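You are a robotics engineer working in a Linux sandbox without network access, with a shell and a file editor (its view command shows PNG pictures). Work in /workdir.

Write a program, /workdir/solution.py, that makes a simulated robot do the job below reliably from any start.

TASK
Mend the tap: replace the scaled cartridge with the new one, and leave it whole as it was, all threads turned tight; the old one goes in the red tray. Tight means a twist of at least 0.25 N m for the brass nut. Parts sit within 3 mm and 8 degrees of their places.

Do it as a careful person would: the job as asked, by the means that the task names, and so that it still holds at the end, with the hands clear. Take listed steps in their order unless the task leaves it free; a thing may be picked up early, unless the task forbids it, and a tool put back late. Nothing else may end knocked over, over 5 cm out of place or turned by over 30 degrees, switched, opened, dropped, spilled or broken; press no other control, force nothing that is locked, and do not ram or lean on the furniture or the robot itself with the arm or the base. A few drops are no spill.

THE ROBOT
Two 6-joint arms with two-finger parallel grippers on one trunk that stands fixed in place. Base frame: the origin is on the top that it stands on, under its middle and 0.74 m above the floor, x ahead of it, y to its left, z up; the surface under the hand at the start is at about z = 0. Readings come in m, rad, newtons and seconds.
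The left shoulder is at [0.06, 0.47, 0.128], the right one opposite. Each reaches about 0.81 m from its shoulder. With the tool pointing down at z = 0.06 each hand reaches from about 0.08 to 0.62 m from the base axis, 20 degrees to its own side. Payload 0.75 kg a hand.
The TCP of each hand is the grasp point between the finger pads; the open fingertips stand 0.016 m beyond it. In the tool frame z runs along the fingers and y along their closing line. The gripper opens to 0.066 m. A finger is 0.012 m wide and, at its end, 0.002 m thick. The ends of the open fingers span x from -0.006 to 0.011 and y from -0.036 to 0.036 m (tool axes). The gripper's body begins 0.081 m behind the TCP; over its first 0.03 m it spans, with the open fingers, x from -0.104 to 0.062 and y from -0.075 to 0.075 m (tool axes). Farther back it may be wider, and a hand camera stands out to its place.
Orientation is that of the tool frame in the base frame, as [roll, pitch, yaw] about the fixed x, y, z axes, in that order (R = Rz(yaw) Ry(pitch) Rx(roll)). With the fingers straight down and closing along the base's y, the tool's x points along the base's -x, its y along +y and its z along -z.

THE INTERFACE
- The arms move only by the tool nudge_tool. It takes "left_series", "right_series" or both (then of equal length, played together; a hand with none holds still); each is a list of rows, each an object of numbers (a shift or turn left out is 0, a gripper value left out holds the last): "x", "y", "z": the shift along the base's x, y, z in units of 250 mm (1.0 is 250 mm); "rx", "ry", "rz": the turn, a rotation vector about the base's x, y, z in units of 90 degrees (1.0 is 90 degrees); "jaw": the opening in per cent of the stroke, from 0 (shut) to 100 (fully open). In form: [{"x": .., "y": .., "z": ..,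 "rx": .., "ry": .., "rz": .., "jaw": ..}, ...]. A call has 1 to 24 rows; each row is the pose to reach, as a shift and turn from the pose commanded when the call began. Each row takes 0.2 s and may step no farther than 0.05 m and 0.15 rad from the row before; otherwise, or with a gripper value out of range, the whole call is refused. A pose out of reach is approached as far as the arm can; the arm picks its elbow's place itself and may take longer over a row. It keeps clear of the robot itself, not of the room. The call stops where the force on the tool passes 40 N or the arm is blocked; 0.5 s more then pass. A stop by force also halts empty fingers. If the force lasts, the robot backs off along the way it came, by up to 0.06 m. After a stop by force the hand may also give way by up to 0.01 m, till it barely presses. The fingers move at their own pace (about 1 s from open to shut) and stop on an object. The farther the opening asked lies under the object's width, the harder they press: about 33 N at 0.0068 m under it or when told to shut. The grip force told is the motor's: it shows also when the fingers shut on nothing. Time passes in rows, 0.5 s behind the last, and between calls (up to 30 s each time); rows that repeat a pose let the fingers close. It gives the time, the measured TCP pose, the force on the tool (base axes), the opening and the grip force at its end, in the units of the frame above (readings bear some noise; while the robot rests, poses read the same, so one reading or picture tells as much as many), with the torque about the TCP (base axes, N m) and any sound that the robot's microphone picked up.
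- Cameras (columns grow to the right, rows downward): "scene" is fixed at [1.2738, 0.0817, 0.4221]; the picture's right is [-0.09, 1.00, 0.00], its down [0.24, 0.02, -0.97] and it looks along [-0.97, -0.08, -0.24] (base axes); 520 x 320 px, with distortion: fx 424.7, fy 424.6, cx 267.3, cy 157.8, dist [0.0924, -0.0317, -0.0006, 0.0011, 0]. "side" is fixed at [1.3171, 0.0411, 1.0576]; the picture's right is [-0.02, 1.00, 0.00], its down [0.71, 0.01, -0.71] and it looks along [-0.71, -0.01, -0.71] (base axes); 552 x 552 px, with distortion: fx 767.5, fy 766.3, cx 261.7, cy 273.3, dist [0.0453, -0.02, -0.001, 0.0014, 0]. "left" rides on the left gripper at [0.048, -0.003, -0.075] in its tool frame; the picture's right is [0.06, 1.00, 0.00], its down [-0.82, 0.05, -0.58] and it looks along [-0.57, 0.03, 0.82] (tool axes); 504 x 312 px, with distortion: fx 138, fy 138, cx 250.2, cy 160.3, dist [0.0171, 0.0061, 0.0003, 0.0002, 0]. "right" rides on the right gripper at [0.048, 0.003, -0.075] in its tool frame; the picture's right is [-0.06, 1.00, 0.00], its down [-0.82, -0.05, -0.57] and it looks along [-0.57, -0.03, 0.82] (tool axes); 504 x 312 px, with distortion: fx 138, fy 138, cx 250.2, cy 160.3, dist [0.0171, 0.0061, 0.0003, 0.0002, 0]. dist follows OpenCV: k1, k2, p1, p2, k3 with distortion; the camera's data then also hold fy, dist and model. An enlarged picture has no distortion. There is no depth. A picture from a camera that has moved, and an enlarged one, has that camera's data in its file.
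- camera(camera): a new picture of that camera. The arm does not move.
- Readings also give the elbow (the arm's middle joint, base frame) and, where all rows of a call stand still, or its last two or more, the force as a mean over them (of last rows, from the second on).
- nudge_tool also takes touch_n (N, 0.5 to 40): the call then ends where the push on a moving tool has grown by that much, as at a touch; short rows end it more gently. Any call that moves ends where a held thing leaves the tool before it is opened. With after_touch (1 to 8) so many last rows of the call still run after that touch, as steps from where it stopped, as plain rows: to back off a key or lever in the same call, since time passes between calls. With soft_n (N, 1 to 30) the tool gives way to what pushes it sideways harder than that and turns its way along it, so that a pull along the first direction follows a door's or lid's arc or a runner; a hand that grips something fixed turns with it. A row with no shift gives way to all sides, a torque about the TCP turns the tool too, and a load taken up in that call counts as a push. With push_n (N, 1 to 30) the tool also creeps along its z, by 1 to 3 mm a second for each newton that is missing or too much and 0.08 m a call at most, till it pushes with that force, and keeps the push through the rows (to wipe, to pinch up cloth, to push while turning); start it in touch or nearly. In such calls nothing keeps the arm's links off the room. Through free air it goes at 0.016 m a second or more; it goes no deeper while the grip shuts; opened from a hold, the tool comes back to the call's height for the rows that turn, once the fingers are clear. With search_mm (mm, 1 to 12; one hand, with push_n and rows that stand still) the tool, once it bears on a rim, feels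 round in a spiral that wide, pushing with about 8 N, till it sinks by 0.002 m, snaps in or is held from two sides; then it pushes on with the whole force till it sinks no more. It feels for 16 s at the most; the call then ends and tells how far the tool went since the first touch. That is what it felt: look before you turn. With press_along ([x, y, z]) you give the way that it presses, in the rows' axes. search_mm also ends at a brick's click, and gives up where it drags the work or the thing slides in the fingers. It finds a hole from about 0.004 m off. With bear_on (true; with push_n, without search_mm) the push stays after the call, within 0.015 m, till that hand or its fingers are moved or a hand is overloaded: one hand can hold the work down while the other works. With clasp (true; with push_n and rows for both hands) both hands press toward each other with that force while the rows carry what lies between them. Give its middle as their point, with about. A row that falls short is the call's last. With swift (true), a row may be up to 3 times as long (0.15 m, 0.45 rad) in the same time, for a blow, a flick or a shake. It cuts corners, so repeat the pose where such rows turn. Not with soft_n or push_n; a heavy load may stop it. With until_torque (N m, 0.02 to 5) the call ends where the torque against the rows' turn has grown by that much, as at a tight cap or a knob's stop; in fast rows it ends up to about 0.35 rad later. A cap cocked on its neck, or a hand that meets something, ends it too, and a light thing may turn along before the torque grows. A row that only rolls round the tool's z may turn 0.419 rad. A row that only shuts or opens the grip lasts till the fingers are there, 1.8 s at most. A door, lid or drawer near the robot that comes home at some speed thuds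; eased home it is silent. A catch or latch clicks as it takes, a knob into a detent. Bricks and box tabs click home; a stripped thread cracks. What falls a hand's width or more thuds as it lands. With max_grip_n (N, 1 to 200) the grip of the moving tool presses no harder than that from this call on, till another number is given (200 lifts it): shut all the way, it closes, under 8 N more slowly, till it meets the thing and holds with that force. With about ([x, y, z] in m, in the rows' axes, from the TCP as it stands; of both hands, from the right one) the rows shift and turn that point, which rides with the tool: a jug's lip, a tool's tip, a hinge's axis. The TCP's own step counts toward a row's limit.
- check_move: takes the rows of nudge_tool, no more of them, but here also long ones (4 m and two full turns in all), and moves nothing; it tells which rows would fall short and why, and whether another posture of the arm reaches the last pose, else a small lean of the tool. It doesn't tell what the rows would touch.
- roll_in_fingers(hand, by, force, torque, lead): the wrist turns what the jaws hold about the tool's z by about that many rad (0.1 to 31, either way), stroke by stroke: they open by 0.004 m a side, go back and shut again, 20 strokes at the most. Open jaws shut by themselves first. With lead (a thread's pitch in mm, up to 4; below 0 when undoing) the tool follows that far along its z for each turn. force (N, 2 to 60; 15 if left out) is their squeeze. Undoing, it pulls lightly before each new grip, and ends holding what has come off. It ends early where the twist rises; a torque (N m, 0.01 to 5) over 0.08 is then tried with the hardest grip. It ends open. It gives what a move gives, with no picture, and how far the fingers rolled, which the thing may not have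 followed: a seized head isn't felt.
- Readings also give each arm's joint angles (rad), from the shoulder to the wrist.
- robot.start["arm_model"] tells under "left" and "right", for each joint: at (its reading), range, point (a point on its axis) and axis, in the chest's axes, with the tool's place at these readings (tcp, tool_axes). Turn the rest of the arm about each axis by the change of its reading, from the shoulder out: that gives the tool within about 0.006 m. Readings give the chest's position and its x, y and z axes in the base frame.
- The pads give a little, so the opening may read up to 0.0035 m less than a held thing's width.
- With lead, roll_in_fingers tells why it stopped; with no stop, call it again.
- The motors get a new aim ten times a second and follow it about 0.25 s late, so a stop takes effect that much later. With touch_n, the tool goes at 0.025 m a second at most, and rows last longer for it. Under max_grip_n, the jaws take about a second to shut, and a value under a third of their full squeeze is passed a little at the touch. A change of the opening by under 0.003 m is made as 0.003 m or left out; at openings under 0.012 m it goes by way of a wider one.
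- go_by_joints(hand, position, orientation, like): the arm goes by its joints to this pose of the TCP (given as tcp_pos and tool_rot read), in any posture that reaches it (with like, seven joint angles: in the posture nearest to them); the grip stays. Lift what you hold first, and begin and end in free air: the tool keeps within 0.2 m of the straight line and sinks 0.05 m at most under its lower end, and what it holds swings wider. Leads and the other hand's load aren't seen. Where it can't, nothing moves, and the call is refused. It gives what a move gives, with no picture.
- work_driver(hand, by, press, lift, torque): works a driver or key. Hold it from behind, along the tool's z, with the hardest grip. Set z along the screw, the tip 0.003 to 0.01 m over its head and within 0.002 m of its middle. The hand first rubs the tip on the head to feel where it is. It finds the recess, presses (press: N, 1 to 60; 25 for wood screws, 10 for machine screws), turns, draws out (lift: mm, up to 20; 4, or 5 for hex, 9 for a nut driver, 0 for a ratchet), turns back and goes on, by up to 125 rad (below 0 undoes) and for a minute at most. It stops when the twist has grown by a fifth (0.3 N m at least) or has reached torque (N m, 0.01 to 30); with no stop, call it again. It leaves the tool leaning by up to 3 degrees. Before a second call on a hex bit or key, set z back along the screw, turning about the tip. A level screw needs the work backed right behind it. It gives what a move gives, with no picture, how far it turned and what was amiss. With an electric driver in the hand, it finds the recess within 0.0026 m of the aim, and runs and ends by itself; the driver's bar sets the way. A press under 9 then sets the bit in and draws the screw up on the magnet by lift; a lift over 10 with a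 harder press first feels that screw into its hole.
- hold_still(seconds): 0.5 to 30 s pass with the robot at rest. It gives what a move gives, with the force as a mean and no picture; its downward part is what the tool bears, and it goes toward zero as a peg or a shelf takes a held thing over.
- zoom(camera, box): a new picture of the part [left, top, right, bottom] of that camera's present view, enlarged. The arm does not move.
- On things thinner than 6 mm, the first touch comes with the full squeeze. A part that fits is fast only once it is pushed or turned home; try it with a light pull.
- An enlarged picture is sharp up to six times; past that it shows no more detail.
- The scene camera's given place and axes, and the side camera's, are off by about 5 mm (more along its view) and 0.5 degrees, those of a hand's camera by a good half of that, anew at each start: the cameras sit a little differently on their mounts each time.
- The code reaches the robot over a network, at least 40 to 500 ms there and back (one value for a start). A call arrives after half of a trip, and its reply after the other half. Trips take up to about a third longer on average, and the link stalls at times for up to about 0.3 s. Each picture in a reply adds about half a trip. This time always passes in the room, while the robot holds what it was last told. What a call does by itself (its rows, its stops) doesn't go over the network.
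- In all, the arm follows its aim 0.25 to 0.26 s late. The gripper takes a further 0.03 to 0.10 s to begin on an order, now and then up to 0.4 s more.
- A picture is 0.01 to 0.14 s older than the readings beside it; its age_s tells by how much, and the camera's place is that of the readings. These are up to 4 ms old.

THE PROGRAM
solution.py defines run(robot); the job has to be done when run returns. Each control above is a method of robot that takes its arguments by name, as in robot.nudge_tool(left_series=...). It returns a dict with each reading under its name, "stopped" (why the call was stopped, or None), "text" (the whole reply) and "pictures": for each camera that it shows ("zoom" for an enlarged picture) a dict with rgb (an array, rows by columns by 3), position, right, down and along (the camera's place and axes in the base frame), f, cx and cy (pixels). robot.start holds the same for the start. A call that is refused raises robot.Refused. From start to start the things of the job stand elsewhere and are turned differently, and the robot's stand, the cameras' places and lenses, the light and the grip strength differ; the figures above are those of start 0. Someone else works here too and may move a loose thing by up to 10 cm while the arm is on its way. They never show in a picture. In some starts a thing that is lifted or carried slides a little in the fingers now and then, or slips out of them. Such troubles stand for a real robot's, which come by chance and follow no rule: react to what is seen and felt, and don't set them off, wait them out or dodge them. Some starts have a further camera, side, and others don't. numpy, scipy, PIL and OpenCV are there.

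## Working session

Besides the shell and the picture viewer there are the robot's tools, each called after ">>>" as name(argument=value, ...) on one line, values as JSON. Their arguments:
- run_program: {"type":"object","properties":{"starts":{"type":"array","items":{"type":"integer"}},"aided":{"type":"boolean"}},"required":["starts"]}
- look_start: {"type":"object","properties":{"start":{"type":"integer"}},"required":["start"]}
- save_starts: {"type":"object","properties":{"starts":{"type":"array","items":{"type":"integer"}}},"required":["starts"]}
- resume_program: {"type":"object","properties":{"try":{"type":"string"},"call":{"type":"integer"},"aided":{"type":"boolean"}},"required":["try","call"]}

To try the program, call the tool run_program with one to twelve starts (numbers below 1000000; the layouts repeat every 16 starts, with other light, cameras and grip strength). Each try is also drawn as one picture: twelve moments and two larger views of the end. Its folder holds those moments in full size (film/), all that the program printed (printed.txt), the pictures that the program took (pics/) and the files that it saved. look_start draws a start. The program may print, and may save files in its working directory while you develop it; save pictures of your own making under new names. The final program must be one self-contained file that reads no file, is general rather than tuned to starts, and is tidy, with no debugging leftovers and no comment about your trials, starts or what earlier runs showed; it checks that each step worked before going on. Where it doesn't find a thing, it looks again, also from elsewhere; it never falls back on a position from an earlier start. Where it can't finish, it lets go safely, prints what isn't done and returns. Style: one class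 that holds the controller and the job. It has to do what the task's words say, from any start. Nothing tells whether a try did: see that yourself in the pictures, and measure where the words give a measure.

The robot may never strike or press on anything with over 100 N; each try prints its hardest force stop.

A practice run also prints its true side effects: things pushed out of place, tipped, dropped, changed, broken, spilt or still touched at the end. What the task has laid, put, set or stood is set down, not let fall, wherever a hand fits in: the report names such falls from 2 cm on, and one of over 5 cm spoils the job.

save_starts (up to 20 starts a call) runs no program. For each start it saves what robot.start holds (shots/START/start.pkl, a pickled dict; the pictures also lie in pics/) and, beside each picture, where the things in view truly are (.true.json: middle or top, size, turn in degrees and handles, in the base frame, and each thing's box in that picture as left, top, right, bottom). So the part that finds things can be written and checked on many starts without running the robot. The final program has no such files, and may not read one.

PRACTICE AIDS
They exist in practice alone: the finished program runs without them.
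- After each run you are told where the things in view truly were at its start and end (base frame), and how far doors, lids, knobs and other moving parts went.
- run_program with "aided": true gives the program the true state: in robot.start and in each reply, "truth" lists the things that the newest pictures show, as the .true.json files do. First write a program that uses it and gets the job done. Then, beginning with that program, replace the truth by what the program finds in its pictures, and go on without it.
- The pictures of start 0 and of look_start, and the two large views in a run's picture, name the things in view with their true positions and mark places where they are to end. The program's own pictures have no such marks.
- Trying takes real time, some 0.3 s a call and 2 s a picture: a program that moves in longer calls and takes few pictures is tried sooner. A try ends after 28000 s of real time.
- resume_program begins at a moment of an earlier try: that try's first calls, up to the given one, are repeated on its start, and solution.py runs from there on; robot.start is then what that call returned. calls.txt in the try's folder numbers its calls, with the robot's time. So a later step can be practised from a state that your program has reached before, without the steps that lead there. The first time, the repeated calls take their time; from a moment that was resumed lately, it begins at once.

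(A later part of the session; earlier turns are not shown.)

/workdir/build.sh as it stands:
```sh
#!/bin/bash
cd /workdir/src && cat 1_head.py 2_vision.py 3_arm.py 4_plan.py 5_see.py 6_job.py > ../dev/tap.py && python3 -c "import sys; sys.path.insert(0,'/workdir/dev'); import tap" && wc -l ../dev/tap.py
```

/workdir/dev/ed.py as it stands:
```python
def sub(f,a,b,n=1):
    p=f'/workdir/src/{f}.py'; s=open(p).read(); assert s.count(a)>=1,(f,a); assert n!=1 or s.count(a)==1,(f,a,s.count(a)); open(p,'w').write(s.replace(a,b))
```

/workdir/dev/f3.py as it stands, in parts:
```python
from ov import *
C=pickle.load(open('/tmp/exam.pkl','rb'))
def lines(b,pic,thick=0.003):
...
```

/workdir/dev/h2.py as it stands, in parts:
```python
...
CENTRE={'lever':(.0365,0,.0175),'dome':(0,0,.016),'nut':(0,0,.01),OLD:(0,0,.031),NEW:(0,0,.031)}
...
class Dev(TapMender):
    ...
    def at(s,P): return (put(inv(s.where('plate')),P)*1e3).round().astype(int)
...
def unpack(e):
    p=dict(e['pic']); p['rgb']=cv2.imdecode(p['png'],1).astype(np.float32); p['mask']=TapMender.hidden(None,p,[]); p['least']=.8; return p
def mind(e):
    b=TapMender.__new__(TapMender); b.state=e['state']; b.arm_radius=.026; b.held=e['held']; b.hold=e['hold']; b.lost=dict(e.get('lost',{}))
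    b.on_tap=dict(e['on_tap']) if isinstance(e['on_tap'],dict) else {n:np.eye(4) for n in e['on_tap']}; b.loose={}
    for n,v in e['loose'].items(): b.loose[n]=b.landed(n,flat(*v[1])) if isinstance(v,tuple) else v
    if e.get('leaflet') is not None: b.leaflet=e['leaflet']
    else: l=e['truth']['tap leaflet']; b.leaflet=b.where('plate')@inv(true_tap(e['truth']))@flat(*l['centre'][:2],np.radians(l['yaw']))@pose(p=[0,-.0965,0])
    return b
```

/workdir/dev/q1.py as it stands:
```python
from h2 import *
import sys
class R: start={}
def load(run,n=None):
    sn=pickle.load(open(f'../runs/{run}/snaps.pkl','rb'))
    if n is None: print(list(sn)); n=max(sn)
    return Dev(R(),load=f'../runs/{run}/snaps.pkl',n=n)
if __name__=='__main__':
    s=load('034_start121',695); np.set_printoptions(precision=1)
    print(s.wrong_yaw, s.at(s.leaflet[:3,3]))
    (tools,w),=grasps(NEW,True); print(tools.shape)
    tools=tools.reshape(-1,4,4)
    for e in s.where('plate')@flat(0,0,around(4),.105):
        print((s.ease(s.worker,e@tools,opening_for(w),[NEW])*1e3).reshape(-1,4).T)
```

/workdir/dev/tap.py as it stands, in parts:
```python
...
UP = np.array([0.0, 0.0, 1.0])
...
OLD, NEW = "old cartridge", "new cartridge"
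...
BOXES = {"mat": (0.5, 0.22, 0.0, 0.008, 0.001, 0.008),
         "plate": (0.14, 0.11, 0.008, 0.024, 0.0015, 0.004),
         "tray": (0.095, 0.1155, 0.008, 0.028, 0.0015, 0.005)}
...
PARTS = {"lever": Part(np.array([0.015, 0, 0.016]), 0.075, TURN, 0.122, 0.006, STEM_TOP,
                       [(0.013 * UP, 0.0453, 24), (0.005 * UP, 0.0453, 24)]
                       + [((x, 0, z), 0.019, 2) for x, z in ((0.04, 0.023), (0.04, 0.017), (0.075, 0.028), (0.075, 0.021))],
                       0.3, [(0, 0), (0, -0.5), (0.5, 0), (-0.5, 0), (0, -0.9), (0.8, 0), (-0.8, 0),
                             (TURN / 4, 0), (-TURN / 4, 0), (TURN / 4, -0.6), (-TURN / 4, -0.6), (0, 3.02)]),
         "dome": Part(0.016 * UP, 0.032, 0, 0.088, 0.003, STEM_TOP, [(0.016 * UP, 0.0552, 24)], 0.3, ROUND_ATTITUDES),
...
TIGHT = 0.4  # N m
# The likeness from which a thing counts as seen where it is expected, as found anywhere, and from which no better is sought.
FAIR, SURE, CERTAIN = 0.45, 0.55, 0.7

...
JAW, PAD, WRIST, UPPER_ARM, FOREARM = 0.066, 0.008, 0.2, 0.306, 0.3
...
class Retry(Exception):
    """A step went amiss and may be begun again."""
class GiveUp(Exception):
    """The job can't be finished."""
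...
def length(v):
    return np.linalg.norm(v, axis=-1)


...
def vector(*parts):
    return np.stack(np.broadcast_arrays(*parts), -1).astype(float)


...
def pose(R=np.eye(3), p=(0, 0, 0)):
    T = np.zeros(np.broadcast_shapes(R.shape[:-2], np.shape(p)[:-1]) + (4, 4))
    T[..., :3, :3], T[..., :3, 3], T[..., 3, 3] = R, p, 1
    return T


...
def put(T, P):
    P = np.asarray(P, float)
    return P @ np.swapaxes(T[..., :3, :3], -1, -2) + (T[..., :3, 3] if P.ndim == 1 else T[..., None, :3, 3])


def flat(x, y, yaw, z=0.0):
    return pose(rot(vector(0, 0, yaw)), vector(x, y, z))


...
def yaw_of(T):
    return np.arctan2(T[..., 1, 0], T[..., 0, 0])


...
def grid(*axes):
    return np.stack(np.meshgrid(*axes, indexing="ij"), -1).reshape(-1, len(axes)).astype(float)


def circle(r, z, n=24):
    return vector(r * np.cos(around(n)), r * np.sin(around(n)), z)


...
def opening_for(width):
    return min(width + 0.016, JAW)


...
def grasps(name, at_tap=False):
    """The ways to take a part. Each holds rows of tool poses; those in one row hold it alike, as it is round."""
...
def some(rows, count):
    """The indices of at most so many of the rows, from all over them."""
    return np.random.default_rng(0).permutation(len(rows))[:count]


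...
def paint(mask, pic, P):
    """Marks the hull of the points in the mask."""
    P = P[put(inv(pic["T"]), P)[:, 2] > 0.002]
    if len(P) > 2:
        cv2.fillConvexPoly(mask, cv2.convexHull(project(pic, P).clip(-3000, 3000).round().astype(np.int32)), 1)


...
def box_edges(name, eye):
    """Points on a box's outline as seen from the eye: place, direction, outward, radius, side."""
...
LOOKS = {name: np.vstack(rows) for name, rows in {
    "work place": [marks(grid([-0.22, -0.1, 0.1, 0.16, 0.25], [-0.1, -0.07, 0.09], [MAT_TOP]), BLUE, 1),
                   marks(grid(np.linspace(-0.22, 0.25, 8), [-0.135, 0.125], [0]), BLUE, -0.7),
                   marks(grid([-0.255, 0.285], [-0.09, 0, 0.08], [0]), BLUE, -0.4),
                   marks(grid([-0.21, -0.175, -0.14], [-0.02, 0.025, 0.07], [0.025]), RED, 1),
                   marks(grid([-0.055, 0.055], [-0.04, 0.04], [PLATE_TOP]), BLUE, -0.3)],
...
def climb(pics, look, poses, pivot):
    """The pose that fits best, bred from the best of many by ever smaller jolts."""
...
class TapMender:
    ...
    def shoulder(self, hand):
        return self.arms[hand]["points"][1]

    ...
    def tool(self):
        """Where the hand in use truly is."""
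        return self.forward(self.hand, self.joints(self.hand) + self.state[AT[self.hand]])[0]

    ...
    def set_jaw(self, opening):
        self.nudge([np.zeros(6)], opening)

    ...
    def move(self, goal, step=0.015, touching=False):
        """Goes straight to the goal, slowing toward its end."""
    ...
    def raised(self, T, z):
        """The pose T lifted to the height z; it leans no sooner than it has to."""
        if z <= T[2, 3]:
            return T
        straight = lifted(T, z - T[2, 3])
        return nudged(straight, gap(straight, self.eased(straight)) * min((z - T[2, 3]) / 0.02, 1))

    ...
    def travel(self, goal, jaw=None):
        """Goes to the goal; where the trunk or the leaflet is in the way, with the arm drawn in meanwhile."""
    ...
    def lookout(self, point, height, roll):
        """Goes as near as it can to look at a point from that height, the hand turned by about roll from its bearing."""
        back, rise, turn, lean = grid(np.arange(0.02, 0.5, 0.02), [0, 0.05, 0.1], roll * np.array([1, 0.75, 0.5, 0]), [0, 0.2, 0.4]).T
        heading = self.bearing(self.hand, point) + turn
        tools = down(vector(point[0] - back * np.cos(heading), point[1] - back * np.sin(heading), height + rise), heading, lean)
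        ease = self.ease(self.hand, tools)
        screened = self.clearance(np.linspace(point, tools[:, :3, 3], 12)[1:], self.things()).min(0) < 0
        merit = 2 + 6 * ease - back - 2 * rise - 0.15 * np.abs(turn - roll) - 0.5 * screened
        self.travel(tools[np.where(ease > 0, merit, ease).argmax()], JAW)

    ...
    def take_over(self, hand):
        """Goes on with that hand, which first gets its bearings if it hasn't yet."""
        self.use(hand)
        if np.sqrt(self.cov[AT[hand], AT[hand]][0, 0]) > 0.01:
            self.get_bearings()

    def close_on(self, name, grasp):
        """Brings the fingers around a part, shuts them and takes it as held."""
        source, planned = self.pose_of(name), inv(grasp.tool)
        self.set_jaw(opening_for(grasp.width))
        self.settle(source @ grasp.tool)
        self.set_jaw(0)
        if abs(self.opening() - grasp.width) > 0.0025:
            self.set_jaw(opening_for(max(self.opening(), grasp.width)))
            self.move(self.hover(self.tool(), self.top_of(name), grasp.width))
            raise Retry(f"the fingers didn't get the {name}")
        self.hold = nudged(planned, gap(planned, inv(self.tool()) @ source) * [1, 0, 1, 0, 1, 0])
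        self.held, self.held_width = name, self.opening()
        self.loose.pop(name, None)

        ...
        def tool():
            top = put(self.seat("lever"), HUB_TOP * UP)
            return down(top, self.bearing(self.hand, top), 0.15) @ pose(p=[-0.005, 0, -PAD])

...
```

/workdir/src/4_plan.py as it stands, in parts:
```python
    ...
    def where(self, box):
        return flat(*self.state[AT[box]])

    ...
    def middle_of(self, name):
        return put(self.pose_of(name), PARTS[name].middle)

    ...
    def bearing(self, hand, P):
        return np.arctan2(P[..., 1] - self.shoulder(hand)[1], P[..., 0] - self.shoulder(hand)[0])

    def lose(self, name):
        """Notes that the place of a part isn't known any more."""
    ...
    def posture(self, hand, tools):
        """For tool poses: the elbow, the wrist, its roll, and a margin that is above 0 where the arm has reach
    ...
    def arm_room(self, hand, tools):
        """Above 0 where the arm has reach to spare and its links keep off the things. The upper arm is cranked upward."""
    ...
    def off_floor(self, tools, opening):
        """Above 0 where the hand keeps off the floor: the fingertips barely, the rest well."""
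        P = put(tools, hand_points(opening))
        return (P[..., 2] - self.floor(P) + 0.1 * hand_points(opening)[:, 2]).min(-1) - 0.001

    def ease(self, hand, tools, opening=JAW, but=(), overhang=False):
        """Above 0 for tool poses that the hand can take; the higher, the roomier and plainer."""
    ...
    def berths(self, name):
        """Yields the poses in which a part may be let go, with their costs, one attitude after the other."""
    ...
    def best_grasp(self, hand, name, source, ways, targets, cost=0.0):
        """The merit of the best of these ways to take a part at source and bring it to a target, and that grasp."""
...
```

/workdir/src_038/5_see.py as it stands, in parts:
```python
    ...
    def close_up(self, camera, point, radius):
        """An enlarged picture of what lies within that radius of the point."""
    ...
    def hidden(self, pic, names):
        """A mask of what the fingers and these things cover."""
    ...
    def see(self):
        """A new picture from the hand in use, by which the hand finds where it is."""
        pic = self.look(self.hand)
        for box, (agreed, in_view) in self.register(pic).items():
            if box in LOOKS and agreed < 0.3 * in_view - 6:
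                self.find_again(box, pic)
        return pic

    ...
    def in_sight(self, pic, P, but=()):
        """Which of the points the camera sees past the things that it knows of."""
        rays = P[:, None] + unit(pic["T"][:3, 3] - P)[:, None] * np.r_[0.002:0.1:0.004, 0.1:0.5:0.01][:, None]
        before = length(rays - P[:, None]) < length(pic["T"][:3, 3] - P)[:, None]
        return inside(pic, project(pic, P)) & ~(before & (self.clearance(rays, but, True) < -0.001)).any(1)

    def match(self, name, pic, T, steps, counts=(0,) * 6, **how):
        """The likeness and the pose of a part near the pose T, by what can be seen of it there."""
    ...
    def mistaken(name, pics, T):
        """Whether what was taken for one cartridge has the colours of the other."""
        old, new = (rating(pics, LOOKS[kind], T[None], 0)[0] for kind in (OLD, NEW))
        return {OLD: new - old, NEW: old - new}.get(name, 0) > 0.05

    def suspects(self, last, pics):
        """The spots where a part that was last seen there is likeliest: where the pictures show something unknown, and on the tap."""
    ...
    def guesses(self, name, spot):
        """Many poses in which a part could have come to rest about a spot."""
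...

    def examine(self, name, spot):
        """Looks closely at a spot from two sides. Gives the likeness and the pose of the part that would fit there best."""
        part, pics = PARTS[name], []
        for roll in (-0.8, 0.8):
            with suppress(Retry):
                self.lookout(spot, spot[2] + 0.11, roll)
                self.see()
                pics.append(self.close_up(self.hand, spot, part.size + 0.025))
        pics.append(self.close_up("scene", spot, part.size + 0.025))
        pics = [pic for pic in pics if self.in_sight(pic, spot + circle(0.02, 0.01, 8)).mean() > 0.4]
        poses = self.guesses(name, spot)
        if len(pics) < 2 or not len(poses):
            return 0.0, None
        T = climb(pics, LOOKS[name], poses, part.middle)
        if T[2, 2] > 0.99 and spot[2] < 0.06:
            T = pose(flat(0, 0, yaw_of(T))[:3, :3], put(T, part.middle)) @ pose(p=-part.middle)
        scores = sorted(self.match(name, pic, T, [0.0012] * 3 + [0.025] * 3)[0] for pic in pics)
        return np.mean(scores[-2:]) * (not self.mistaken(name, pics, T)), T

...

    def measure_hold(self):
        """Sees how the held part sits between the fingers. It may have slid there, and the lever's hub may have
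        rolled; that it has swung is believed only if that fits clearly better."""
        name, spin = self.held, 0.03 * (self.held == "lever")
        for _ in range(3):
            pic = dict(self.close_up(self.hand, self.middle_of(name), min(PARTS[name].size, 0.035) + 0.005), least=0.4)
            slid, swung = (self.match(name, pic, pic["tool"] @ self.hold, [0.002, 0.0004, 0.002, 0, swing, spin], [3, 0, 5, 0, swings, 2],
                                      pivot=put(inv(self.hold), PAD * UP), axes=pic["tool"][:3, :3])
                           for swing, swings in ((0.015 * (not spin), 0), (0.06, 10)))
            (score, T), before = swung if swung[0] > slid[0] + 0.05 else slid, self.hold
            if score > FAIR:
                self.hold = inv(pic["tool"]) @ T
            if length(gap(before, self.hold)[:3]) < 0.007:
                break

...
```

```bash
cd /workdir/dev; cat > f4.py <<'E'
import pickle,numpy as np,sys
np.set_printoptions(precision=2,suppress=True,linewidth=200)
R=pickle.load(open('/tmp/exam_res.pkl','rb'))
def good(r): return r['T'] is not None and r['err']<.008 and r['dtilt']<12
def close(r): return r['T'] is not None and r['err']<.02
def sc(r): return 0 if r['T'] is None else np.mean(sorted(r['scores'])[-2:])*(not r['mist'])
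if __name__=='__main__':
  for v in(0,1):
    print('variant',v)
    for name in('lever','dome','nut','old cartridge','new cartridge'):
        X=[r[v] for r in R if r[v]['name']==name]
        g=sorted(sc(r) for r in X if good(r)); f=sorted((sc(r) for r in X if not close(r)),reverse=True); m=sorted(sc(r) for r in X if close(r) and not good(r))
        print(' ',name,len(X),'true',len(g),np.array(g[:7]),'med %.2f'%np.median(g),'false',np.array(f[:8]),'misfit',np.array(m))
  for r0,r in R:
    if r['T'] is not None and ((not good(r) and max(sc(r),sc(r0)*(not good(r0)))>.55) or (good(r0) and sc(r)<.6)):
        print(r['run'][:3],r['run'][9:],r['n'],r['name'][:5],'spot z %.0f'%(r['spot'][2]*1e3),'near %.0f'%(r['near']*1e3),'|','%.2f'%sc(r0),'T' if good(r0) else 'F','room %.0f gap %.0f'%(r0['room']*1e3,r0['gap']*1e3),'|','%.2f'%sc(r),'T' if good(r) else 'F',np.array(r['scores']),r['cams'][-1][0],'room %.0f gap %.0f err %.0f dt %.0f'%(r['room']*1e3,r['gap']*1e3,r['err']*1e3,r['dtilt']))
E
python3 f4.py
```

```text
variant 0
  lever 70 true 45 [0.64 0.67 0.71 0.73 0.77 0.77 0.78] med 0.80 false [0.85 0.73 0.7  0.69 0.69 0.68 0.66 0.66] misfit []
  dome 24 true 21 [0.7  0.75 0.78 0.78 0.79 0.79 0.8 ] med 0.81 false [] misfit [0.5  0.63 0.76]
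  nut 78 true 30 [0.83 0.84 0.86 0.87 0.87 0.87 0.87] med 0.89 false [0.76 0.62 0.52 0.47 0.46 0.45 0.45 0.44] misfit []
  old cartridge 40 true 27 [0.61 0.61 0.63 0.64 0.64 0.65 0.65] med 0.66 false [0.49 0.47 0.41 0.29 0.29 0.29 0.27 0.27] misfit [0.52 0.65]
  new cartridge 116 true 99 [0.64 0.65 0.66 0.68 0.7  0.7  0.7 ] med 0.77 false [0.4  0.33 0.32 0.32 0.32 0.31 0.3  0.29] misfit [0.46]
variant 1
  lever 70 true 45 [0.66 0.66 0.71 0.75 0.77 0.78 0.78] med 0.79 false [0.67 0.67 0.67 0.61 0.58 0.57 0.57 0.55] misfit []
  dome 24 true 21 [0.7  0.76 0.76 0.78 0.78 0.8  0.8 ] med 0.83 false [0.51] misfit [0.64 0.75]
  nut 78 true 30 [0.84 0.84 0.86 0.86 0.87 0.87 0.88] med 0.89 false [0.75 0.62 0.49 0.49 0.45 0.44 0.44 0.44] misfit []
  old cartridge 40 true 25 [0.6  0.61 0.62 0.63 0.64 0.64 0.64] med 0.67 false [0.5  0.45 0.32 0.31 0.3  0.3  0.28 0.27] misfit [0.48 0.5  0.54 0.61]
  new cartridge 116 true 99 [0.64 0.65 0.66 0.68 0.69 0.69 0.69] med 0.77 false [0.3  0.3  0.29 0.28 0.27 0.27 0.19 0.18] misfit [0.4 0.5]
033 101 63 lever spot z 115 near 29 | 0.45 F room -6 gap -6 | 0.57 F [0.19 0.33 0.81] s room -5 gap 26 err 77 dt 5
033 101 72 lever spot z 90 near 37 | 0.69 F room -8 gap -34 | 0.67 F [0.79 0.56 0.15] s room -10 gap -38 err 87 dt 37
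033 101 535 nut spot z 20 near 472 | 0.62 F room 40 gap -2 | 0.62 F [0.58 0.65] l room 40 gap -2 err 500 dt 89
033 105 426 lever spot z 90 near 222 | 0.66 F room -5 gap 28 | 0.57 F [0.65 0.49 0.  ] s room -6 gap -31 err 214 dt 95
034 116 251 old c spot z 32 near 39 | 0.64 T room 26 gap -1 | 0.50 F [0.48 0.52 0.43] s room 26 gap -2 err 21 dt 2
034 120 115 dome spot z 90 near 62 | 0.63 F room -9 gap 70 | 0.64 F [0.74 0.54 0.51] s room -9 gap 72 err 1 dt 23
034 120 124 dome spot z 115 near 5 | 0.76 F room -4 gap 60 | 0.75 F [0.81 0.69 0.61] s room -3 gap 61 err 7 dt 104
034 120 413 old c spot z 32 near 43 | 0.70 T room 25 gap -1 | 0.54 F [0.54 0.54 0.39] s room 24 gap -0 err 19 dt 1
034 121 177 lever spot z 90 near 127 | 0.69 F room -6 gap -36 | 0.61 F [0.56 0.67 0.3 ] s room -13 gap 9 err 121 dt 43
034 121 186 lever spot z 115 near 172 | 0.52 F room -10 gap -27 | 0.58 F [0.53 0.63 0.36] s room -9 gap 42 err 167 dt 67
039 173 465 lever spot z 44 near 174 | 0.70 F room -5 gap -5 | 0.55 F [0.49 0.61] r room -7 gap -7 err 222 dt 93
039 174 527 lever spot z 44 near 179 | 0.85 F room -7 gap -2 | 0.55 F [0.52 0.57] r room -5 gap -19 err 189 dt 97
039 176 224 old c spot z 90 near 76 | 0.65 F room -20 gap 44 | 0.61 F [0.65 0.58 0.32] s room -20 gap 41 err 7 dt 19
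039 178 100 lever spot z 115 near 61 | 0.60 F room -14 gap 81 | 0.50 F [0.5  0.5  0.32] s room -6 gap 84 err 114 dt 165
039 178 109 lever spot z 90 near 76 | 0.68 F room -13 gap 9 | 0.67 F [0.66 0.67 0.  ] s room -15 gap 2 err 62 dt 75
039 181 198 nut spot z 115 near 2159 | 0.76 F room -19 gap 53 | 0.75 F [0.76 0.74 0.58] s room -17 gap 52 err 2309 dt 161
039 185 110 lever spot z 90 near 120 | 0.66 F room -13 gap 33 | 0.67 F [0.61 0.74] r room -10 gap 26 err 118 dt 100
039 185 186 lever spot z 20 near 60 | 0.73 F room -2 gap -8 | 0.50 F [0.38 0.62 0.36] s room 21 gap -12 err 41 dt 2
```

```bash
cd /workdir/dev; export OMP_NUM_THREADS=1 OPENBLAS_NUM_THREADS=1; cat > f5.py <<'E'
from q1 import *
np.set_printoptions(precision=3,suppress=True)
s=load('039_start171')
R=pickle.load(open('/tmp/exam_res.pkl','rb')); r=[r[0] for r in R if r[0]['run']=='039_start171' and r[0]['n']==178][0]
T=r['T']; s.loose[NEW]=T; s.lost={}; print(T,s.at(s.middle_of(NEW)))
for hand in s.arms:
    print(hand,length((s.middle_of(NEW)-s.shoulder(hand))[:2]),np.degrees(s.bearing(hand,s.middle_of(NEW))),np.degrees(np.arctan2(T[1,2],T[0,2])))
    for tools,w in grasps(NEW):
        there=(T@tools).reshape(-1,4,4); e=s.ease(hand,there,opening_for(w),[NEW],True); i=np.argsort(-e)[:4]
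        print(' ',w,len(there),e[i]*1e3,'lean',np.arccos(-there[i,2,2]),'spare',s.posture(hand,there[i])[3]*1e3,'floor',s.off_floor(there[i],opening_for(w))*1e3,'arm',s.arm_room(hand,there[i])*1e3)
for poses,cost in s.berths(NEW):
    few=some(poses,1200); print(len(poses),[s.best_grasp(h,NEW,T,grasps(NEW),poses[few],cost[few])[0] for h in s.arms])
E
python3 f5.py
```

```text
[0, 12, 55, 107, 161, 196]
[[ 0.609 -0.465  0.643  0.509]
 [-0.519  0.379  0.766  0.048]
 [-0.6   -0.8   -0.011  0.016]
 [ 0.     0.     0.     1.   ]] [  58 -169   16]
left 0.6148068576480563 -40.699144756150694 50.01639189224557
  0.0077 92 [ -8.512 -10.    -11.748 -16.038] lean [1.235 1.159 1.09  1.235] spare [  5.748  -1.098 -11.748   5.748] floor [-39.335 -31.199 -23.717 -39.178] arm [-0.126 -3.549 -8.874 -0.126]
  0.034 1008 [8.78  8.763 8.47  8.419] lean [0.164 0.164 0.158 0.158] spare [7.292 7.292 6.573 6.573] floor [4.208 4.208 4.306 4.306] arm [0.646 0.646 0.287 0.287]
right 0.7127807890770567 49.14109077848043 50.01639189224557
  0.0077 92 [-138.581 -138.581 -140.167 -140.167] lean [0.646 0.646 0.929 0.929] spare [-138.581 -138.581 -140.167 -140.167] floor [ 0.634  0.634 -1.247 -1.247] arm [-109.571 -109.571 -115.73  -115.73 ]
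  0.034 1008 [-5.692 -6.172 -6.305 -8.498] lean [0.53  0.825 0.645 0.632] spare [-5.692 33.863 -6.305 -8.498] floor [  2.998 -37.043  -3.912  -3.409] arm [ -93.771  -55.061 -105.986 -101.977]
4484 [-inf, -inf]
698 [np.float64(1.043006868582965), -inf]
```

```bash
cd /workdir/dev; export OMP_NUM_THREADS=1 OPENBLAS_NUM_THREADS=1; grep -n "trails\|CERTAIN\|SURE\|FAIR" ../src/*.py h2.py drop.py | cut -c1-170; sed -n 1,36p ../src/3_arm.py; sed -n 59,156p ../src/5_see.py
```

```text
../src/1_head.py:63:FAIR, SURE, CERTAIN = 0.45, 0.55, 0.7
../src/3_arm.py:18:        self.loose, self.lost, self.trails, self.heights = {}, {}, {}, {}
../src/5_see.py:151:        showing = [pic for pic in pics if rating([pic], look, T[None], 0.01) > FAIR]
../src/5_see.py:152:        if score > SURE and showing:
../src/5_see.py:186:        if score < FAIR or self.mistaken(name, [pic], found):
../src/5_see.py:189:        self.trails.pop(name, None)
../src/5_see.py:255:        afresh = name not in self.trails
../src/5_see.py:256:        last, tried = self.trails.setdefault(name, (self.lost[name], []))
../src/5_see.py:266:                fits = [(SURE, None)]
../src/5_see.py:269:                    if fits[0][0] < CERTAIN:
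../src/5_see.py:272:                if fits[0][0] > SURE:
../src/5_see.py:273:                    if fits[0][0] > CERTAIN:
../src/5_see.py:274:                        del self.trails[name]
../src/5_see.py:278:        del self.trails[name]
../src/5_see.py:291:            if score > FAIR:


class TapMender:
    """Knows where the arms and the things are, moves the hands and does the job."""

    def __init__(self, robot):
        self.robot, self.now, self.sounds = robot, robot.start, ""
        self.arms = {hand: self.arm_geometry(hand) for hand in ("left", "right")}
        self.state = np.zeros(STATES)
        self.cov = np.diag(np.concatenate(list(SPREADS.values()))) ** 2
        self.shots = dict(robot.start["pictures"])
        self.fixed_cameras = [camera for camera in self.shots if camera not in self.arms]
        self.mount = {hand: inv(self.read_pose(hand)) @ self.given_pose(self.shots[hand]) for hand in self.arms}
        self.last_joints = {hand: self.joints(hand) for hand in self.arms}
        self.hand = self.worker = None
        self.aim, self.tied, self.bias = None, False, np.zeros((2, 6))
        self.on_tap = {name: np.eye(4) for name in (OLD, "nut", "dome", "lever")}  # poses on their seats
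        self.loose, self.lost, self.trails, self.heights = {}, {}, {}, {}
        self.leaflet = flat(0, BOXES["mat"][1] / 2, 0)  # till it is seen, right at the mat's edge
        self.held, self.hold, self.held_width = None, None, 0.0
        self.arm_radius, self.wrong_yaw, self.nut_turned = 0.026, None, 0.0

    def call(self, control, **args):
        try:
            reply = getattr(self.robot, control)(**args)
        except self.robot.Refused as refusal:
            raise Retry(f"{control} was refused: {refusal}")
        if "right_tcp_pos" in reply:
            self.now = reply
            self.sounds += "".join(line for line in reply["text"].splitlines() if line.startswith("heard"))
            if "leant on" in reply["text"]:
                self.arm_radius = min(self.arm_radius + 0.004, 0.034)
        return reply

    # ---- The arms ----

    def register(self, pic, reaches=(10, 5, 3)):
        """Corrects the state by the boxes' edges in a picture, sought within so many pixels in turn.
        Gives, for each box, how many edge points agree and how many were in view."""
        camera, before, cov = pic["camera"], self.state, self.cov.copy()
        cov[AT["jitter"], AT["jitter"]] = np.diag(SPREADS["jitter"]) ** 2
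        if camera in self.arms:
            moved = np.abs(pic["q"] - self.last_joints[camera])[:5].sum()
            cov[AT[camera], AT[camera]] += np.eye(6) * 0.002 ** 2 * moved
            self.last_joints[camera] = pic["q"]
        tall = self.things(but=BOXES) + [self.held] * bool(self.held)
        state, agreed = before.copy(), {}
        for reach in reaches:
            self.place_camera(pic, state)
            mask = cv2.dilate(self.hidden(pic, tall), np.ones((5, 5)))
            edges = {box: find_edges(pic, box, flat(*state[AT[box]]), reach, mask) for box in BOXES}
            for spread in np.maximum(reach / np.array([3, 6, 9]) - 0.3, 0.4):
                moves = self.place_camera(pic, state)
                H, b = np.zeros((STATES, STATES)), np.zeros(STATES)
                for box, (E, at, normal, in_view) in edges.items():
                    agreed[box] = 0, in_view
                    if len(E) < 6:
                        continue
                    T, side = flat(*state[AT[box]]), E[:, 10].astype(int)
                    error, rate = edge_errors(pic, T, E, at, normal)
                    J = -rate @ moves
                    J[:, AT[box]] += rate @ twists(pose(p=T[:3, 3]))[:, [0, 1, 5]]
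                    shared = np.bincount(side)[side] * (0.18 if box == "tray" else 0.03)
                    weight = 1 / (1 + (error / (1.5 * spread)) ** 2) / (spread ** 2 + shared)
                    H += J.T @ (J * weight[:, None])
                    b += J.T @ (weight * (J @ (state - before) - error))
                    agreed[box] = int((np.abs(error) < 1).sum()), in_view
                after = np.linalg.solve(np.eye(STATES) + cov @ H, cov)
                state = before + after @ b
        state[AT["jitter"]] = after[AT["jitter"], :] = after[:, AT["jitter"]] = 0
        self.believe(state, (after + after.T) / 2, [pic])
        return agreed

    def believe(self, state, cov, pics=()):
        """Takes on a state, and places these pictures by it. Loose things keep their places by the mat."""
        carried = flat(*state[AT["mat"]]) @ inv(self.where("mat"))
        self.loose = {name: carried @ T for name, T in self.loose.items()}
        self.state, self.cov, self.leaflet = state, cov, carried @ self.leaflet
        for pic in pics:
            self.place_camera(pic, state)

    def doubt(self, box, shift, turn):
        """Allows that a box may have moved by about so much."""
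        self.cov[AT[box], AT[box]] += np.diag([shift, shift, turn]) ** 2

    def see(self):
        """A new picture from the hand in use, by which the hand finds where it is."""
        pic = self.look(self.hand)
        for box, (agreed, in_view) in self.register(pic).items():
            if box in LOOKS and agreed < 0.3 * in_view - 6:
                self.find_again(box, pic)
        return pic

    def find_work_place(self, pics):
        """Finds the mat with the tap and the tray on it in the fixed cameras' pictures; tells whether it did."""
        state, cov = self.state, self.cov
        for _, T in seek(pics, LOOKS["work place"], flat(0.4, 0, 0), [0.022, 0.022, 0, 0, 0, TURN / 48],
                         [14, 22, 0, 0, 0, 24], doubt=0, tries=8):
            guess, together = state.copy(), np.zeros((STATES, 3))
            for box, middle in (("plate", [0, 0, 0]), ("mat", [0.015, -0.005, 0]), ("tray", [-0.175, 0.025, 0])):
                dx, dy, _ = T[:3, :3] @ middle
                guess[AT[box]] = T[0, 3] + dx, T[1, 3] + dy, yaw_of(T)
                together[AT[box]] = np.array([[1, 0, -dy], [0, 1, dx], [0, 0, 1]]) * [0.02, 0.02, 0.06]
            self.believe(guess, cov + together @ together.T)
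            agreed, in_view = np.sum([self.register(pic, (14, 7, 4, 3))["mat"] for pic in pics], 0)
            if agreed > max(0.55 * in_view, 50):
                return True
            self.believe(state, cov, pics)
        return False

    def find_again(self, box, pic):
        """Finds the tray or the tap's plate anew, if the picture shows its colours and its edges elsewhere."""
        state, cov = self.state.copy(), self.cov.copy()
        score, T = seek([pic], LOOKS[box], self.where(box), [0.008, 0.008, 0, 0, 0, 0.1], [15, 15, 0, 0, 0, 7])[0]
        if score > max(0.7, rating([pic], LOOKS[box], self.where(box)[None], 0)[0] + 0.05):
            self.state[AT[box]] = *T[:2, 3], yaw_of(T)
            self.doubt(box, 0.006, 0.1)
            agreed, in_view = self.register(pic)[box]
            if agreed < max(0.5 * in_view, 25):
                self.believe(state, cov, [pic])

    def find_leaflet(self, pics):
        """Looks for the leaflet behind the mat, and notes its place if that is clearly another than thought."""
        for pic in pics:
            self.place_camera(pic, self.state)
        look, edge = LOOKS["leaflet"], self.where("mat") @ flat(0, BOXES["mat"][1] / 2, 0)
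        score, T = max((seek([pic], look, edge @ flat(0, 0.096, 0), [0.012, 0.012, 0, 0, 0, 0.05], [25, 8, 0, 0, 0, 10],
                             axes=edge[:3, :3], doubt=0)[0] for pic in pics), key=lambda fit: fit[0])
        showing = [pic for pic in pics if rating([pic], look, T[None], 0.01) > FAIR]
        if score > SURE and showing:
            T = seek(showing, look, T, [0.01, 0.01, 0, 0, 0, 0.05], [0] * 6, doubt=0, tries=1)[0][1]
            if length(put(T - self.leaflet, on_leaflet((-0.2, 0), (0.2, 0)))).max() > 0.022:
                self.leaflet = T
```

```bash
cd /workdir/dev; export OMP_NUM_THREADS=1 OPENBLAS_NUM_THREADS=1; python3 - <<'E'
from ed import sub
import re
sub('1_head','''# The likeness from which a thing counts as seen where it is expected, as found anywhere, and from which no better is sought.
FAIR, SURE, CERTAIN = 0.45, 0.55, 0.7''','''# The likeness from which a thing counts as seen where it is expected, as found anywhere, and from which no better is sought.
FAIR, SURE, CERTAIN = 0.45, 0.55, {"lever": 0.7, "dome": 0.7, "nut": 0.8, OLD: 0.6, NEW: 0.62}''')
sub('3_arm','self.loose, self.lost, self.trails, self.heights = {}, {}, {}, {}','self.loose, self.lost, self.heights = {}, {}, {}')
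sub('5_see','''        self.trails.pop(name, None)
''','')
src=open('../src/5_see.py').read()
a=src.index('    def examine(self'); b=src.index('    def measure_hold')
new='''    def mask_straight_edges(self, pic):
        """Masks the long edges of the boxes, which might be taken for the lever's handle."""
        for box, (_, _, foot, top, _, _) in BOXES.items():
            for edge in box_edges(box, UP):
                piece = grid(*[[-1, 1]] * 3) * (0.0015 + 0.003 * np.abs(edge[3:6]))
                for z in (foot, top):
                    paint(pic["mask"], pic, put(self.where(box), piece + vector(*edge[:2], z)))

    def examine(self, name, spot):
        """Looks closely at a spot from two sides. Gives the likeness and the pose of the part that would fit there best."""
        part, pics = PARTS[name], []
        for roll in (-0.8, 0.8):
            self.lookout(spot, spot[2] + 0.11, roll)
            self.see()
            pics.append(self.close_up(self.hand, spot, part.size + 0.025))
        pics.append(self.close_up("scene", spot, part.size + 0.025))
        pics = [pic for pic in pics if self.in_sight(pic, spot + circle(0.02, 0.01, 8)).mean() > 0.4]
        poses = self.guesses(name, spot)
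        if len(pics) < 2 or not len(poses):
            return 0.0, None
        if name == "lever":
            for pic in pics:
                pic["mask"] = self.hidden(pic, ["body", "spout"] if spot[2] < 0.06 else [])
                self.mask_straight_edges(pic)
        T = climb(pics, LOOKS[name], poses, part.middle)
        if T[2, 2] > 0.99 and spot[2] < 0.06:
            T = pose(flat(0, 0, yaw_of(T))[:3, :3], put(T, part.middle)) @ pose(p=-part.middle)
        scores = sorted(self.match(name, pic, T, [0.0012] * 3 + [0.025] * 3)[0] for pic in pics)
        return np.mean(scores[-2:]) * (not self.mistaken(name, pics, T)), T

    def sweep(self, last):
        """Yields spots that are worth a close look: around that place and over each end of the mat, with either hand."""
        for hand in sorted(self.arms, key=lambda hand: hand != self.hand):
            self.take_over(hand)
            pics, tried = [], []
            for point in (last, *put(self.where("mat"), [[0.18, -0.08, 0], [-0.18, -0.08, 0]])):
                for roll in (-0.9, 0.9):
                    self.lookout(point, 0.23, roll)
                    pics.append(self.see())
                spots = [spot for spot in self.suspects(last, pics) if all(length(spot - old) > 0.015 for old in tried)][:3]
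                tried += spots
                yield from spots

    def search(self, name):
        """Looks for a lost part until it is certain of it, or else takes what was most like it."""
        self.set_jaw(JAW)
        self.move(self.raised(self.tool(), max(self.tool()[2, 3] + 0.02, 0.19)))
        score, T = SURE, None
        for spot in self.sweep(self.lost[name]):
            score, T = max((score, T), self.examine(name, spot), key=lambda fit: fit[0])
            if score > CERTAIN[name]:
                break
        if T is None:
            raise GiveUp(f"the {name} can't be found")
        self.loose[name] = T
        del self.lost[name]

'''
open('../src/5_see.py','w').write(src[:a]+new+src[b:])
sub('6_job','''        self.travel(tools[np.where(ease > 0, merit, ease).argmax()], JAW)''','''        with suppress(Retry):
            self.travel(tools[np.where(ease > 0, merit, ease).argmax()], JAW)''')
sub('6_job','''            raise Retry(f"the fingers didn't get the {name}")
        self.hold =''','''            raise Retry(f"the fingers didn't get the {self.lose(name) if name in self.loose else name}")
        self.hold =''')
E
../build.sh
cat > f6.py <<'E'
# the program's own examine on the stored pictures
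from ov import *
C=pickle.load(open('/tmp/exam.pkl','rb')); R=pickle.load(open('/tmp/exam_res.pkl','rb'))
from f4 import sc,good
def one(i):
    c=C[i]; b=mind(c['E'][-1]); name=c['name']; b.loose.pop(name,0); spot=put(b.where('plate'),c['spot']); pics=[unpack(e) for e in c['E']]
    while len(pics)<3: pics.insert(0,dict(pics[0],T=pose(p=[0,0,5])))
    b.lookout=lambda *a:0; b.see=lambda:0; b.hand='right'; b.close_up=lambda *a:pics.pop(0); t=time.time()
    s,T=b.examine(name,spot); cen=put(b.where('plate'),R[i][0]['cen'])
    return c['run'],c['n'],c['spot'][2],s,9 if T is None else length(put(T,CENTRE[name])-cen),sc(R[i][0]),good(R[i][0]),sc(R[i][1]),time.time()-t
if __name__=='__main__':
    from multiprocessing import Pool
    X=Pool(2).map(one,[i for i,c in enumerate(C) if c['name']=='lever'],1); np.set_printoptions(precision=2)
    print('true',np.sort([x[3] for x in X if x[4]<.008])); print('false',np.sort([x[3] for x in X if x[4]>=.008])[::-1]); print('time',np.mean([x[-1] for x in X]))
    for x in X:
        if x[6] and x[4]>.008 or x[4]>.008 and x[3]>.6 or x[4]<.008 and x[3]<.7: print(x)
E
time python3 f6.py
```

```text
1855 ../dev/tap.py
true [0.66 0.66 0.72 0.75 0.76 0.78 0.78 0.78 0.78 0.78 0.78 0.78 0.78 0.79 0.79 0.79 0.79 0.79 0.79 0.79 0.79 0.8  0.8  0.8  0.8  0.8  0.8  0.82 0.82 0.82 0.82 0.82 0.83 0.83 0.84 0.84 0.85 0.85 0.86
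 0.86 0.86 0.86 0.86 0.87]
false [0.72 0.72 0.71 0.7  0.61 0.59 0.58 0.58 0.57 0.56 0.52 0.51 0.5  0.48 0.47 0.46 0.44 0.44 0.43 0.43 0.41 0.4  0.38 0.35 0.31 0.  ]
time 5.772731307574681
('033_start101', 72, np.float64(0.09), np.float64(0.7062733554946117), np.float64(0.09307478310063123), np.float64(0.6888915596765766), np.False_, np.float64(0.6733962342916491), 7.688123941421509)
('033_start101', 189, np.float64(0.028), np.float64(0.6567168687976701), np.float64(0.0024910757200257605), np.float64(0.6409700114735768), np.True_, np.float64(0.6566152093560337), 6.036999464035034)
('034_start121', 177, np.float64(0.09), np.float64(0.6973716070450373), np.float64(0.13480018707385558), np.float64(0.6902851375073187), np.False_, np.float64(0.6117192693683499), 6.779972314834595)
('039_start170', 132, np.float64(0.09), np.float64(0.6121890312744138), np.float64(0.012332358723003395), np.float64(0.8286017027690957), np.True_, np.float64(0.8296012589498989), 6.957535028457642)
('039_start178', 109, np.float64(0.09), np.float64(0.7163548350928688), np.float64(0.0642219823155383), np.float64(0.6831306844954261), np.False_, np.float64(0.6665417136770946), 6.830367803573608)
('039_start185', 110, np.float64(0.09), np.float64(0.7175661888136213), np.float64(0.12888140829128894), np.float64(0.6593095870054425), np.False_, np.float64(0.6737664619165304), 5.234172582626343)
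('039_start185', 177, np.float64(0.02), np.float64(0.6615580179433032), np.float64(0.002830650028388342), np.float64(0.6656187262135322), np.True_, np.float64(0.6610500799976742), 6.194772481918335)
real	3m25.479s
user	6m30.949s
sys	0m9.163s
```

```bash
cd /workdir/dev; cat > f7.py <<'E'
from f4 import *
for r0,r in R:
    if r0['T'] is not None and r0['spot'][2]>.06 and (sc(r0)>.55 or sc(r)>.55):
        print(r['run'][:3],r['run'][9:],r['n'],r['name'][:5],'z %.0f'%(r['spot'][2]*1e3),(r['cen']*1e3).round(),*[x for q in (r0,r) for x in ('|','T' if good(q) else 'F',np.array(q['scores']),q['cams'][-1][0],'room %.0f'%(q['room']*1e3))])
X=np.array([r0['scores'] for r0,r in R if good(r0) and len(r0['scores'])==3 and r0['cams'][-1]=='scene']); print(len(X),np.percentile(X,[0,2,10,50],axis=0))
E
python3 f7.py
```

```text
033 101 63 lever z 115 [ 39.  -4. 117.] | F [0.2  0.55 0.35] s room -6 | F [0.19 0.33 0.81] s room -5
033 101 72 lever z 90 [ 39.  -4. 117.] | F [0.76 0.62 0.17] s room -8 | F [0.79 0.56 0.15] s room -10
033 101 336 nut z 115 [ -0.   0. 106.] | T [0.85 0.89 0.74] s room -13 | T [0.84 0.9  0.75] s room -13
033 105 426 lever z 90 [234. 155.  12.] | F [0.58 0.75 0.22] s room -5 | F [0.65 0.49 0.  ] s room -6
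034 113 78 dome z 115 [ -0.   0. 104.] | T [0.82 0.8  0.66] s room -14 | T [0.84 0.77 0.63] s room -14
034 113 194 old c z 115 [  0.   1. 105.] | T [0.67 0.59 0.53] s room -21 | T [0.6  0.63 0.56] s room -18
034 114 96 lever z 115 [ 36.   0. 141.] | T [0.77 0.77 0.76] s room -3 | T [0.79 0.75 0.76] s room -3
034 114 129 lever z 115 [ 36.  -1. 141.] | T [0.78 0.78 0.75] s room -3 | T [0.79 0.77 0.76] s room -3
034 114 273 old c z 115 [ -0.  -0. 105.] | T [0.7  0.7  0.62] s room -20 | T [0.67 0.74 0.62] s room -20
034 115 58 lever z 90 [115.  -1.  94.] | T [0.77 0.78 0.55] s room -6 | T [0.78 0.78 0.57] s room -5
034 116 77 dome z 115 [ -0.   1. 104.] | T [0.76 0.79 0.77] s room -15 | T [0.75 0.79 0.77] s room -15
034 117 64 lever z 115 [ 36.   0. 141.] | T [0.77 0.87 0.71] s room -4 | T [0.8  0.86 0.7 ] s room -4
034 117 541 lever z 90 [90. -8. 90.] | T [0.84 0.88 0.66] s room -7 | T [0.83 0.85 0.73] s room -7
034 118 154 nut z 115 [  0.  -0. 106.] | T [0.88 0.91 0.8 ] s room -12 | T [0.86 0.92 0.81] s room -12
034 120 115 dome z 90 [ 13.   4. 118.] | F [0.73 0.53 0.47] s room -9 | F [0.74 0.54 0.51] s room -9
034 120 124 dome z 115 [ 13.   4. 118.] | F [0.81 0.71 0.65] s room -4 | F [0.81 0.69 0.61] s room -3
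034 120 475 new c z 115 [ -0.   0. 109.] | T [0.78 0.74 0.65] s room -21 | T [0.78 0.82 0.65] s room -21
034 121 177 lever z 90 [147. 105.  19.] | F [0.65 0.73 0.28] s room -6 | F [0.56 0.67 0.3 ] s room -13
034 121 186 lever z 115 [147. 105.  19.] | F [0.5  0.55 0.21] s room -10 | F [0.53 0.63 0.36] s room -9
034 121 526 old c z 115 [ -0.   1. 105.] | T [0.69 0.63 0.61] s room -20 | T [0.63 0.66 0.61] s room -20
034 121 535 old c z 90 [ -0.   1. 105.] | T [0.36 0.7  0.58] s room -20 | T [0.68 0.55 0.49] s room -20
034 122 146 nut z 115 [  0.   1. 106.] | T [0.9  0.91 0.76] s room -13 | T [0.9  0.93 0.78] s room -13
034 122 198 old c z 115 [ -0.   1. 105.] | T [0.69 0.7  0.56] s room -20 | T [0.66 0.71 0.56] s room -20
034 122 207 old c z 90 [ -0.   1. 105.] | T [0.32 0.73 0.58] s room -21 | T [0.33 0.78 0.57] s room -20
037 134 158 nut z 115 [ -2.   1. 109.] | T [0.89 0.77 0.76] s room -9 | T [0.88 0.79 0.78] s room -9
037 134 280 new c z 115 [ -1.   1. 109.] | T [0.75 0.77 0.59] s room -19 | T [0.75 0.78 0.57] s room -20
039 170 132 lever z 90 [90. -3. 90.] | T [0.73 0.81 0.85] s room -6 | T [0.7  0.8  0.85] s room -6
039 170 187 dome z 115 [  0.   1. 104.] | T [0.79 0.8  0.74] s room -14 | T [0.76 0.77 0.76] s room -14
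039 172 157 dome z 115 [ -1.   1. 104.] | T [0.83 0.8  0.7 ] s room -15 | T [0.84 0.79 0.71] s room -15
039 173 163 nut z 115 [  0.  -3. 109.] | T [0.88 0.88 0.67] s room -10 | T [0.86 0.9  0.69] s room -11
039 173 221 old c z 115 [ -0.  -0. 105.] | T [0.7  0.66 0.55] s room -21 | T [0.66 0.68 0.55] s room -21
039 173 230 old c z 90 [ -0.  -0. 105.] | T [0.42 0.75 0.54] s room -20 | T [0.4  0.78 0.51] s room -21
039 176 85 dome z 115 [ -0.  -0. 104.] | T [0.79 0.8  0.73] s room -15 | T [0.79 0.81 0.71] s room -15
039 176 215 old c z 115 [ -1.   1. 105.] | T [0.7  0.63 0.55] s room -20 | T [0.7  0.67 0.58] s room -20
039 176 224 old c z 90 [ -1.   1. 105.] | F [0.71 0.59 0.41] s room -20 | F [0.65 0.58 0.32] s room -20
039 176 340 old c z 115 [  0.   1. 105.] | T [0.66 0.64 0.59] s room -21 | T [0.66 0.65 0.59] s room -20
039 176 349 old c z 90 [  0.   1. 105.] | T [0.41 0.65 0.57] s room -21 | T [0.36 0.72 0.56] s room -20
039 177 87 dome z 115 [ -0.   0. 104.] | T [0.83 0.86 0.7 ] s room -15 | T [0.84 0.85 0.73] s room -15
039 177 181 nut z 115 [ -0.  -0. 106.] | T [0.91 0.89 0.8 ] s room -12 | T [0.88 0.88 0.79] s room -12
039 178 100 lever z 115 [27. 59. 26.] | F [0.68 0.53 0.29] s room -14 | F [0.5  0.5  0.32] s room -6
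039 178 109 lever z 90 [27. 59. 26.] | F [0.66 0.7  0.  ] s room -13 | F [0.66 0.67 0.  ] s room -15
039 179 99 lever z 115 [ 36.   0. 141.] | T [0.68 0.71 0.7 ] s room -4 | T [0.69 0.73 0.7 ] s room -4
039 179 219 nut z 115 [  5.   1. 108.] | T [0.86 0.83 0.78] s room -9 | T [0.87 0.8  0.8 ] s room -10
039 180 64 lever z 115 [ 36.   0. 141.] | T [0.79 0.82 0.69] s room -3 | T [0.8  0.75 0.68] s room -3
039 181 70 lever z 115 [ 36.   0. 141.] | T [0.78 0.86 0.68] s room -4 | T [0.78 0.86 0.67] s room -3
039 181 198 nut z 115 [-798. 2003. -730.] | F [0.79 0.73 0.56] s room -19 | F [0.76 0.74 0.58] s room -17
039 185 110 lever z 90 [133. 105.  16.] | F [0.6  0.72] r room -13 | F [0.61 0.74] r room -10
209 [[0.32 0.57 0.53]
 [0.57 0.6  0.55]
 [0.66 0.66 0.61]
 [0.77 0.78 0.71]]
```

```bash
cd /workdir/dev; cat > f8.py <<'E'
from f4 import *
for m in(.25,.3,.35):
  s2=lambda r:0 if r['T'] is None else min(sc(r),min(r['scores'])+m)
  print(m)
  for name in('lever','dome','nut','old cartridge','new cartridge'):
    X=[r[name=='lever'] for r in R if r[0]['name']==name]
    print(' ',name,'true',np.array(sorted(s2(r) for r in X if good(r))[:8]),'false',np.array(sorted((s2(r) for r in X if not good(r)),reverse=True)[:6]))
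E
python3 f8.py
```

```text
0.25
  lever true [0.66 0.66 0.71 0.75 0.77 0.78 0.78 0.78] false [0.67 0.58 0.55 0.55 0.55 0.51]
  dome true [0.7  0.75 0.78 0.78 0.79 0.79 0.8  0.8 ] false [0.76 0.63 0.5 ]
  nut true [0.8  0.83 0.84 0.86 0.87 0.87 0.87 0.87] false [0.76 0.62 0.52 0.42 0.4  0.4 ]
  old cartridge true [0.57 0.61 0.61 0.61 0.63 0.64 0.65 0.65] false [0.65 0.52 0.49 0.47 0.41 0.29]
  new cartridge true [0.64 0.65 0.66 0.68 0.7  0.7  0.7  0.7 ] false [0.46 0.4  0.32 0.32 0.32 0.31]
0.3
  lever true [0.66 0.66 0.71 0.75 0.77 0.78 0.78 0.78] false [0.67 0.6  0.58 0.55 0.55 0.51]
  dome true [0.7  0.75 0.78 0.78 0.79 0.79 0.8  0.8 ] false [0.76 0.63 0.5 ]
  nut true [0.83 0.84 0.85 0.86 0.87 0.87 0.87 0.87] false [0.76 0.62 0.52 0.45 0.43 0.42]
  old cartridge true [0.61 0.61 0.62 0.63 0.64 0.64 0.65 0.65] false [0.65 0.52 0.49 0.47 0.41 0.29]
  new cartridge true [0.64 0.65 0.66 0.68 0.7  0.7  0.7  0.7 ] false [0.46 0.4  0.33 0.32 0.32 0.32]
0.35
  lever true [0.66 0.66 0.71 0.75 0.77 0.78 0.78 0.78] false [0.67 0.61 0.58 0.55 0.55 0.54]
  dome true [0.7  0.75 0.78 0.78 0.79 0.79 0.8  0.8 ] false [0.76 0.63 0.5 ]
  nut true [0.83 0.84 0.86 0.87 0.87 0.87 0.87 0.88] false [0.76 0.62 0.52 0.46 0.43 0.43]
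  old cartridge true [0.61 0.61 0.63 0.64 0.64 0.65 0.65 0.65] false [0.65 0.52 0.49 0.47 0.41 0.29]
  new cartridge true [0.64 0.65 0.66 0.68 0.7  0.7  0.7  0.7 ] false [0.46 0.4  0.33 0.32 0.32 0.32]
```

```bash
cd /workdir/dev; python3 - <<'E'
from ed import sub
sub('1_head','{"lever": 0.7, "dome"','{"lever": 0.74, "dome"')
sub('5_see','''        return np.mean(scores[-2:]) * (not self.mistaken(name, pics, T)), T''','''        return min(np.mean(scores[-2:]), scores[0] + 0.3) * (not self.mistaken(name, pics, T)), T''')
E
../build.sh
```

```text
1855 ../dev/tap.py
```

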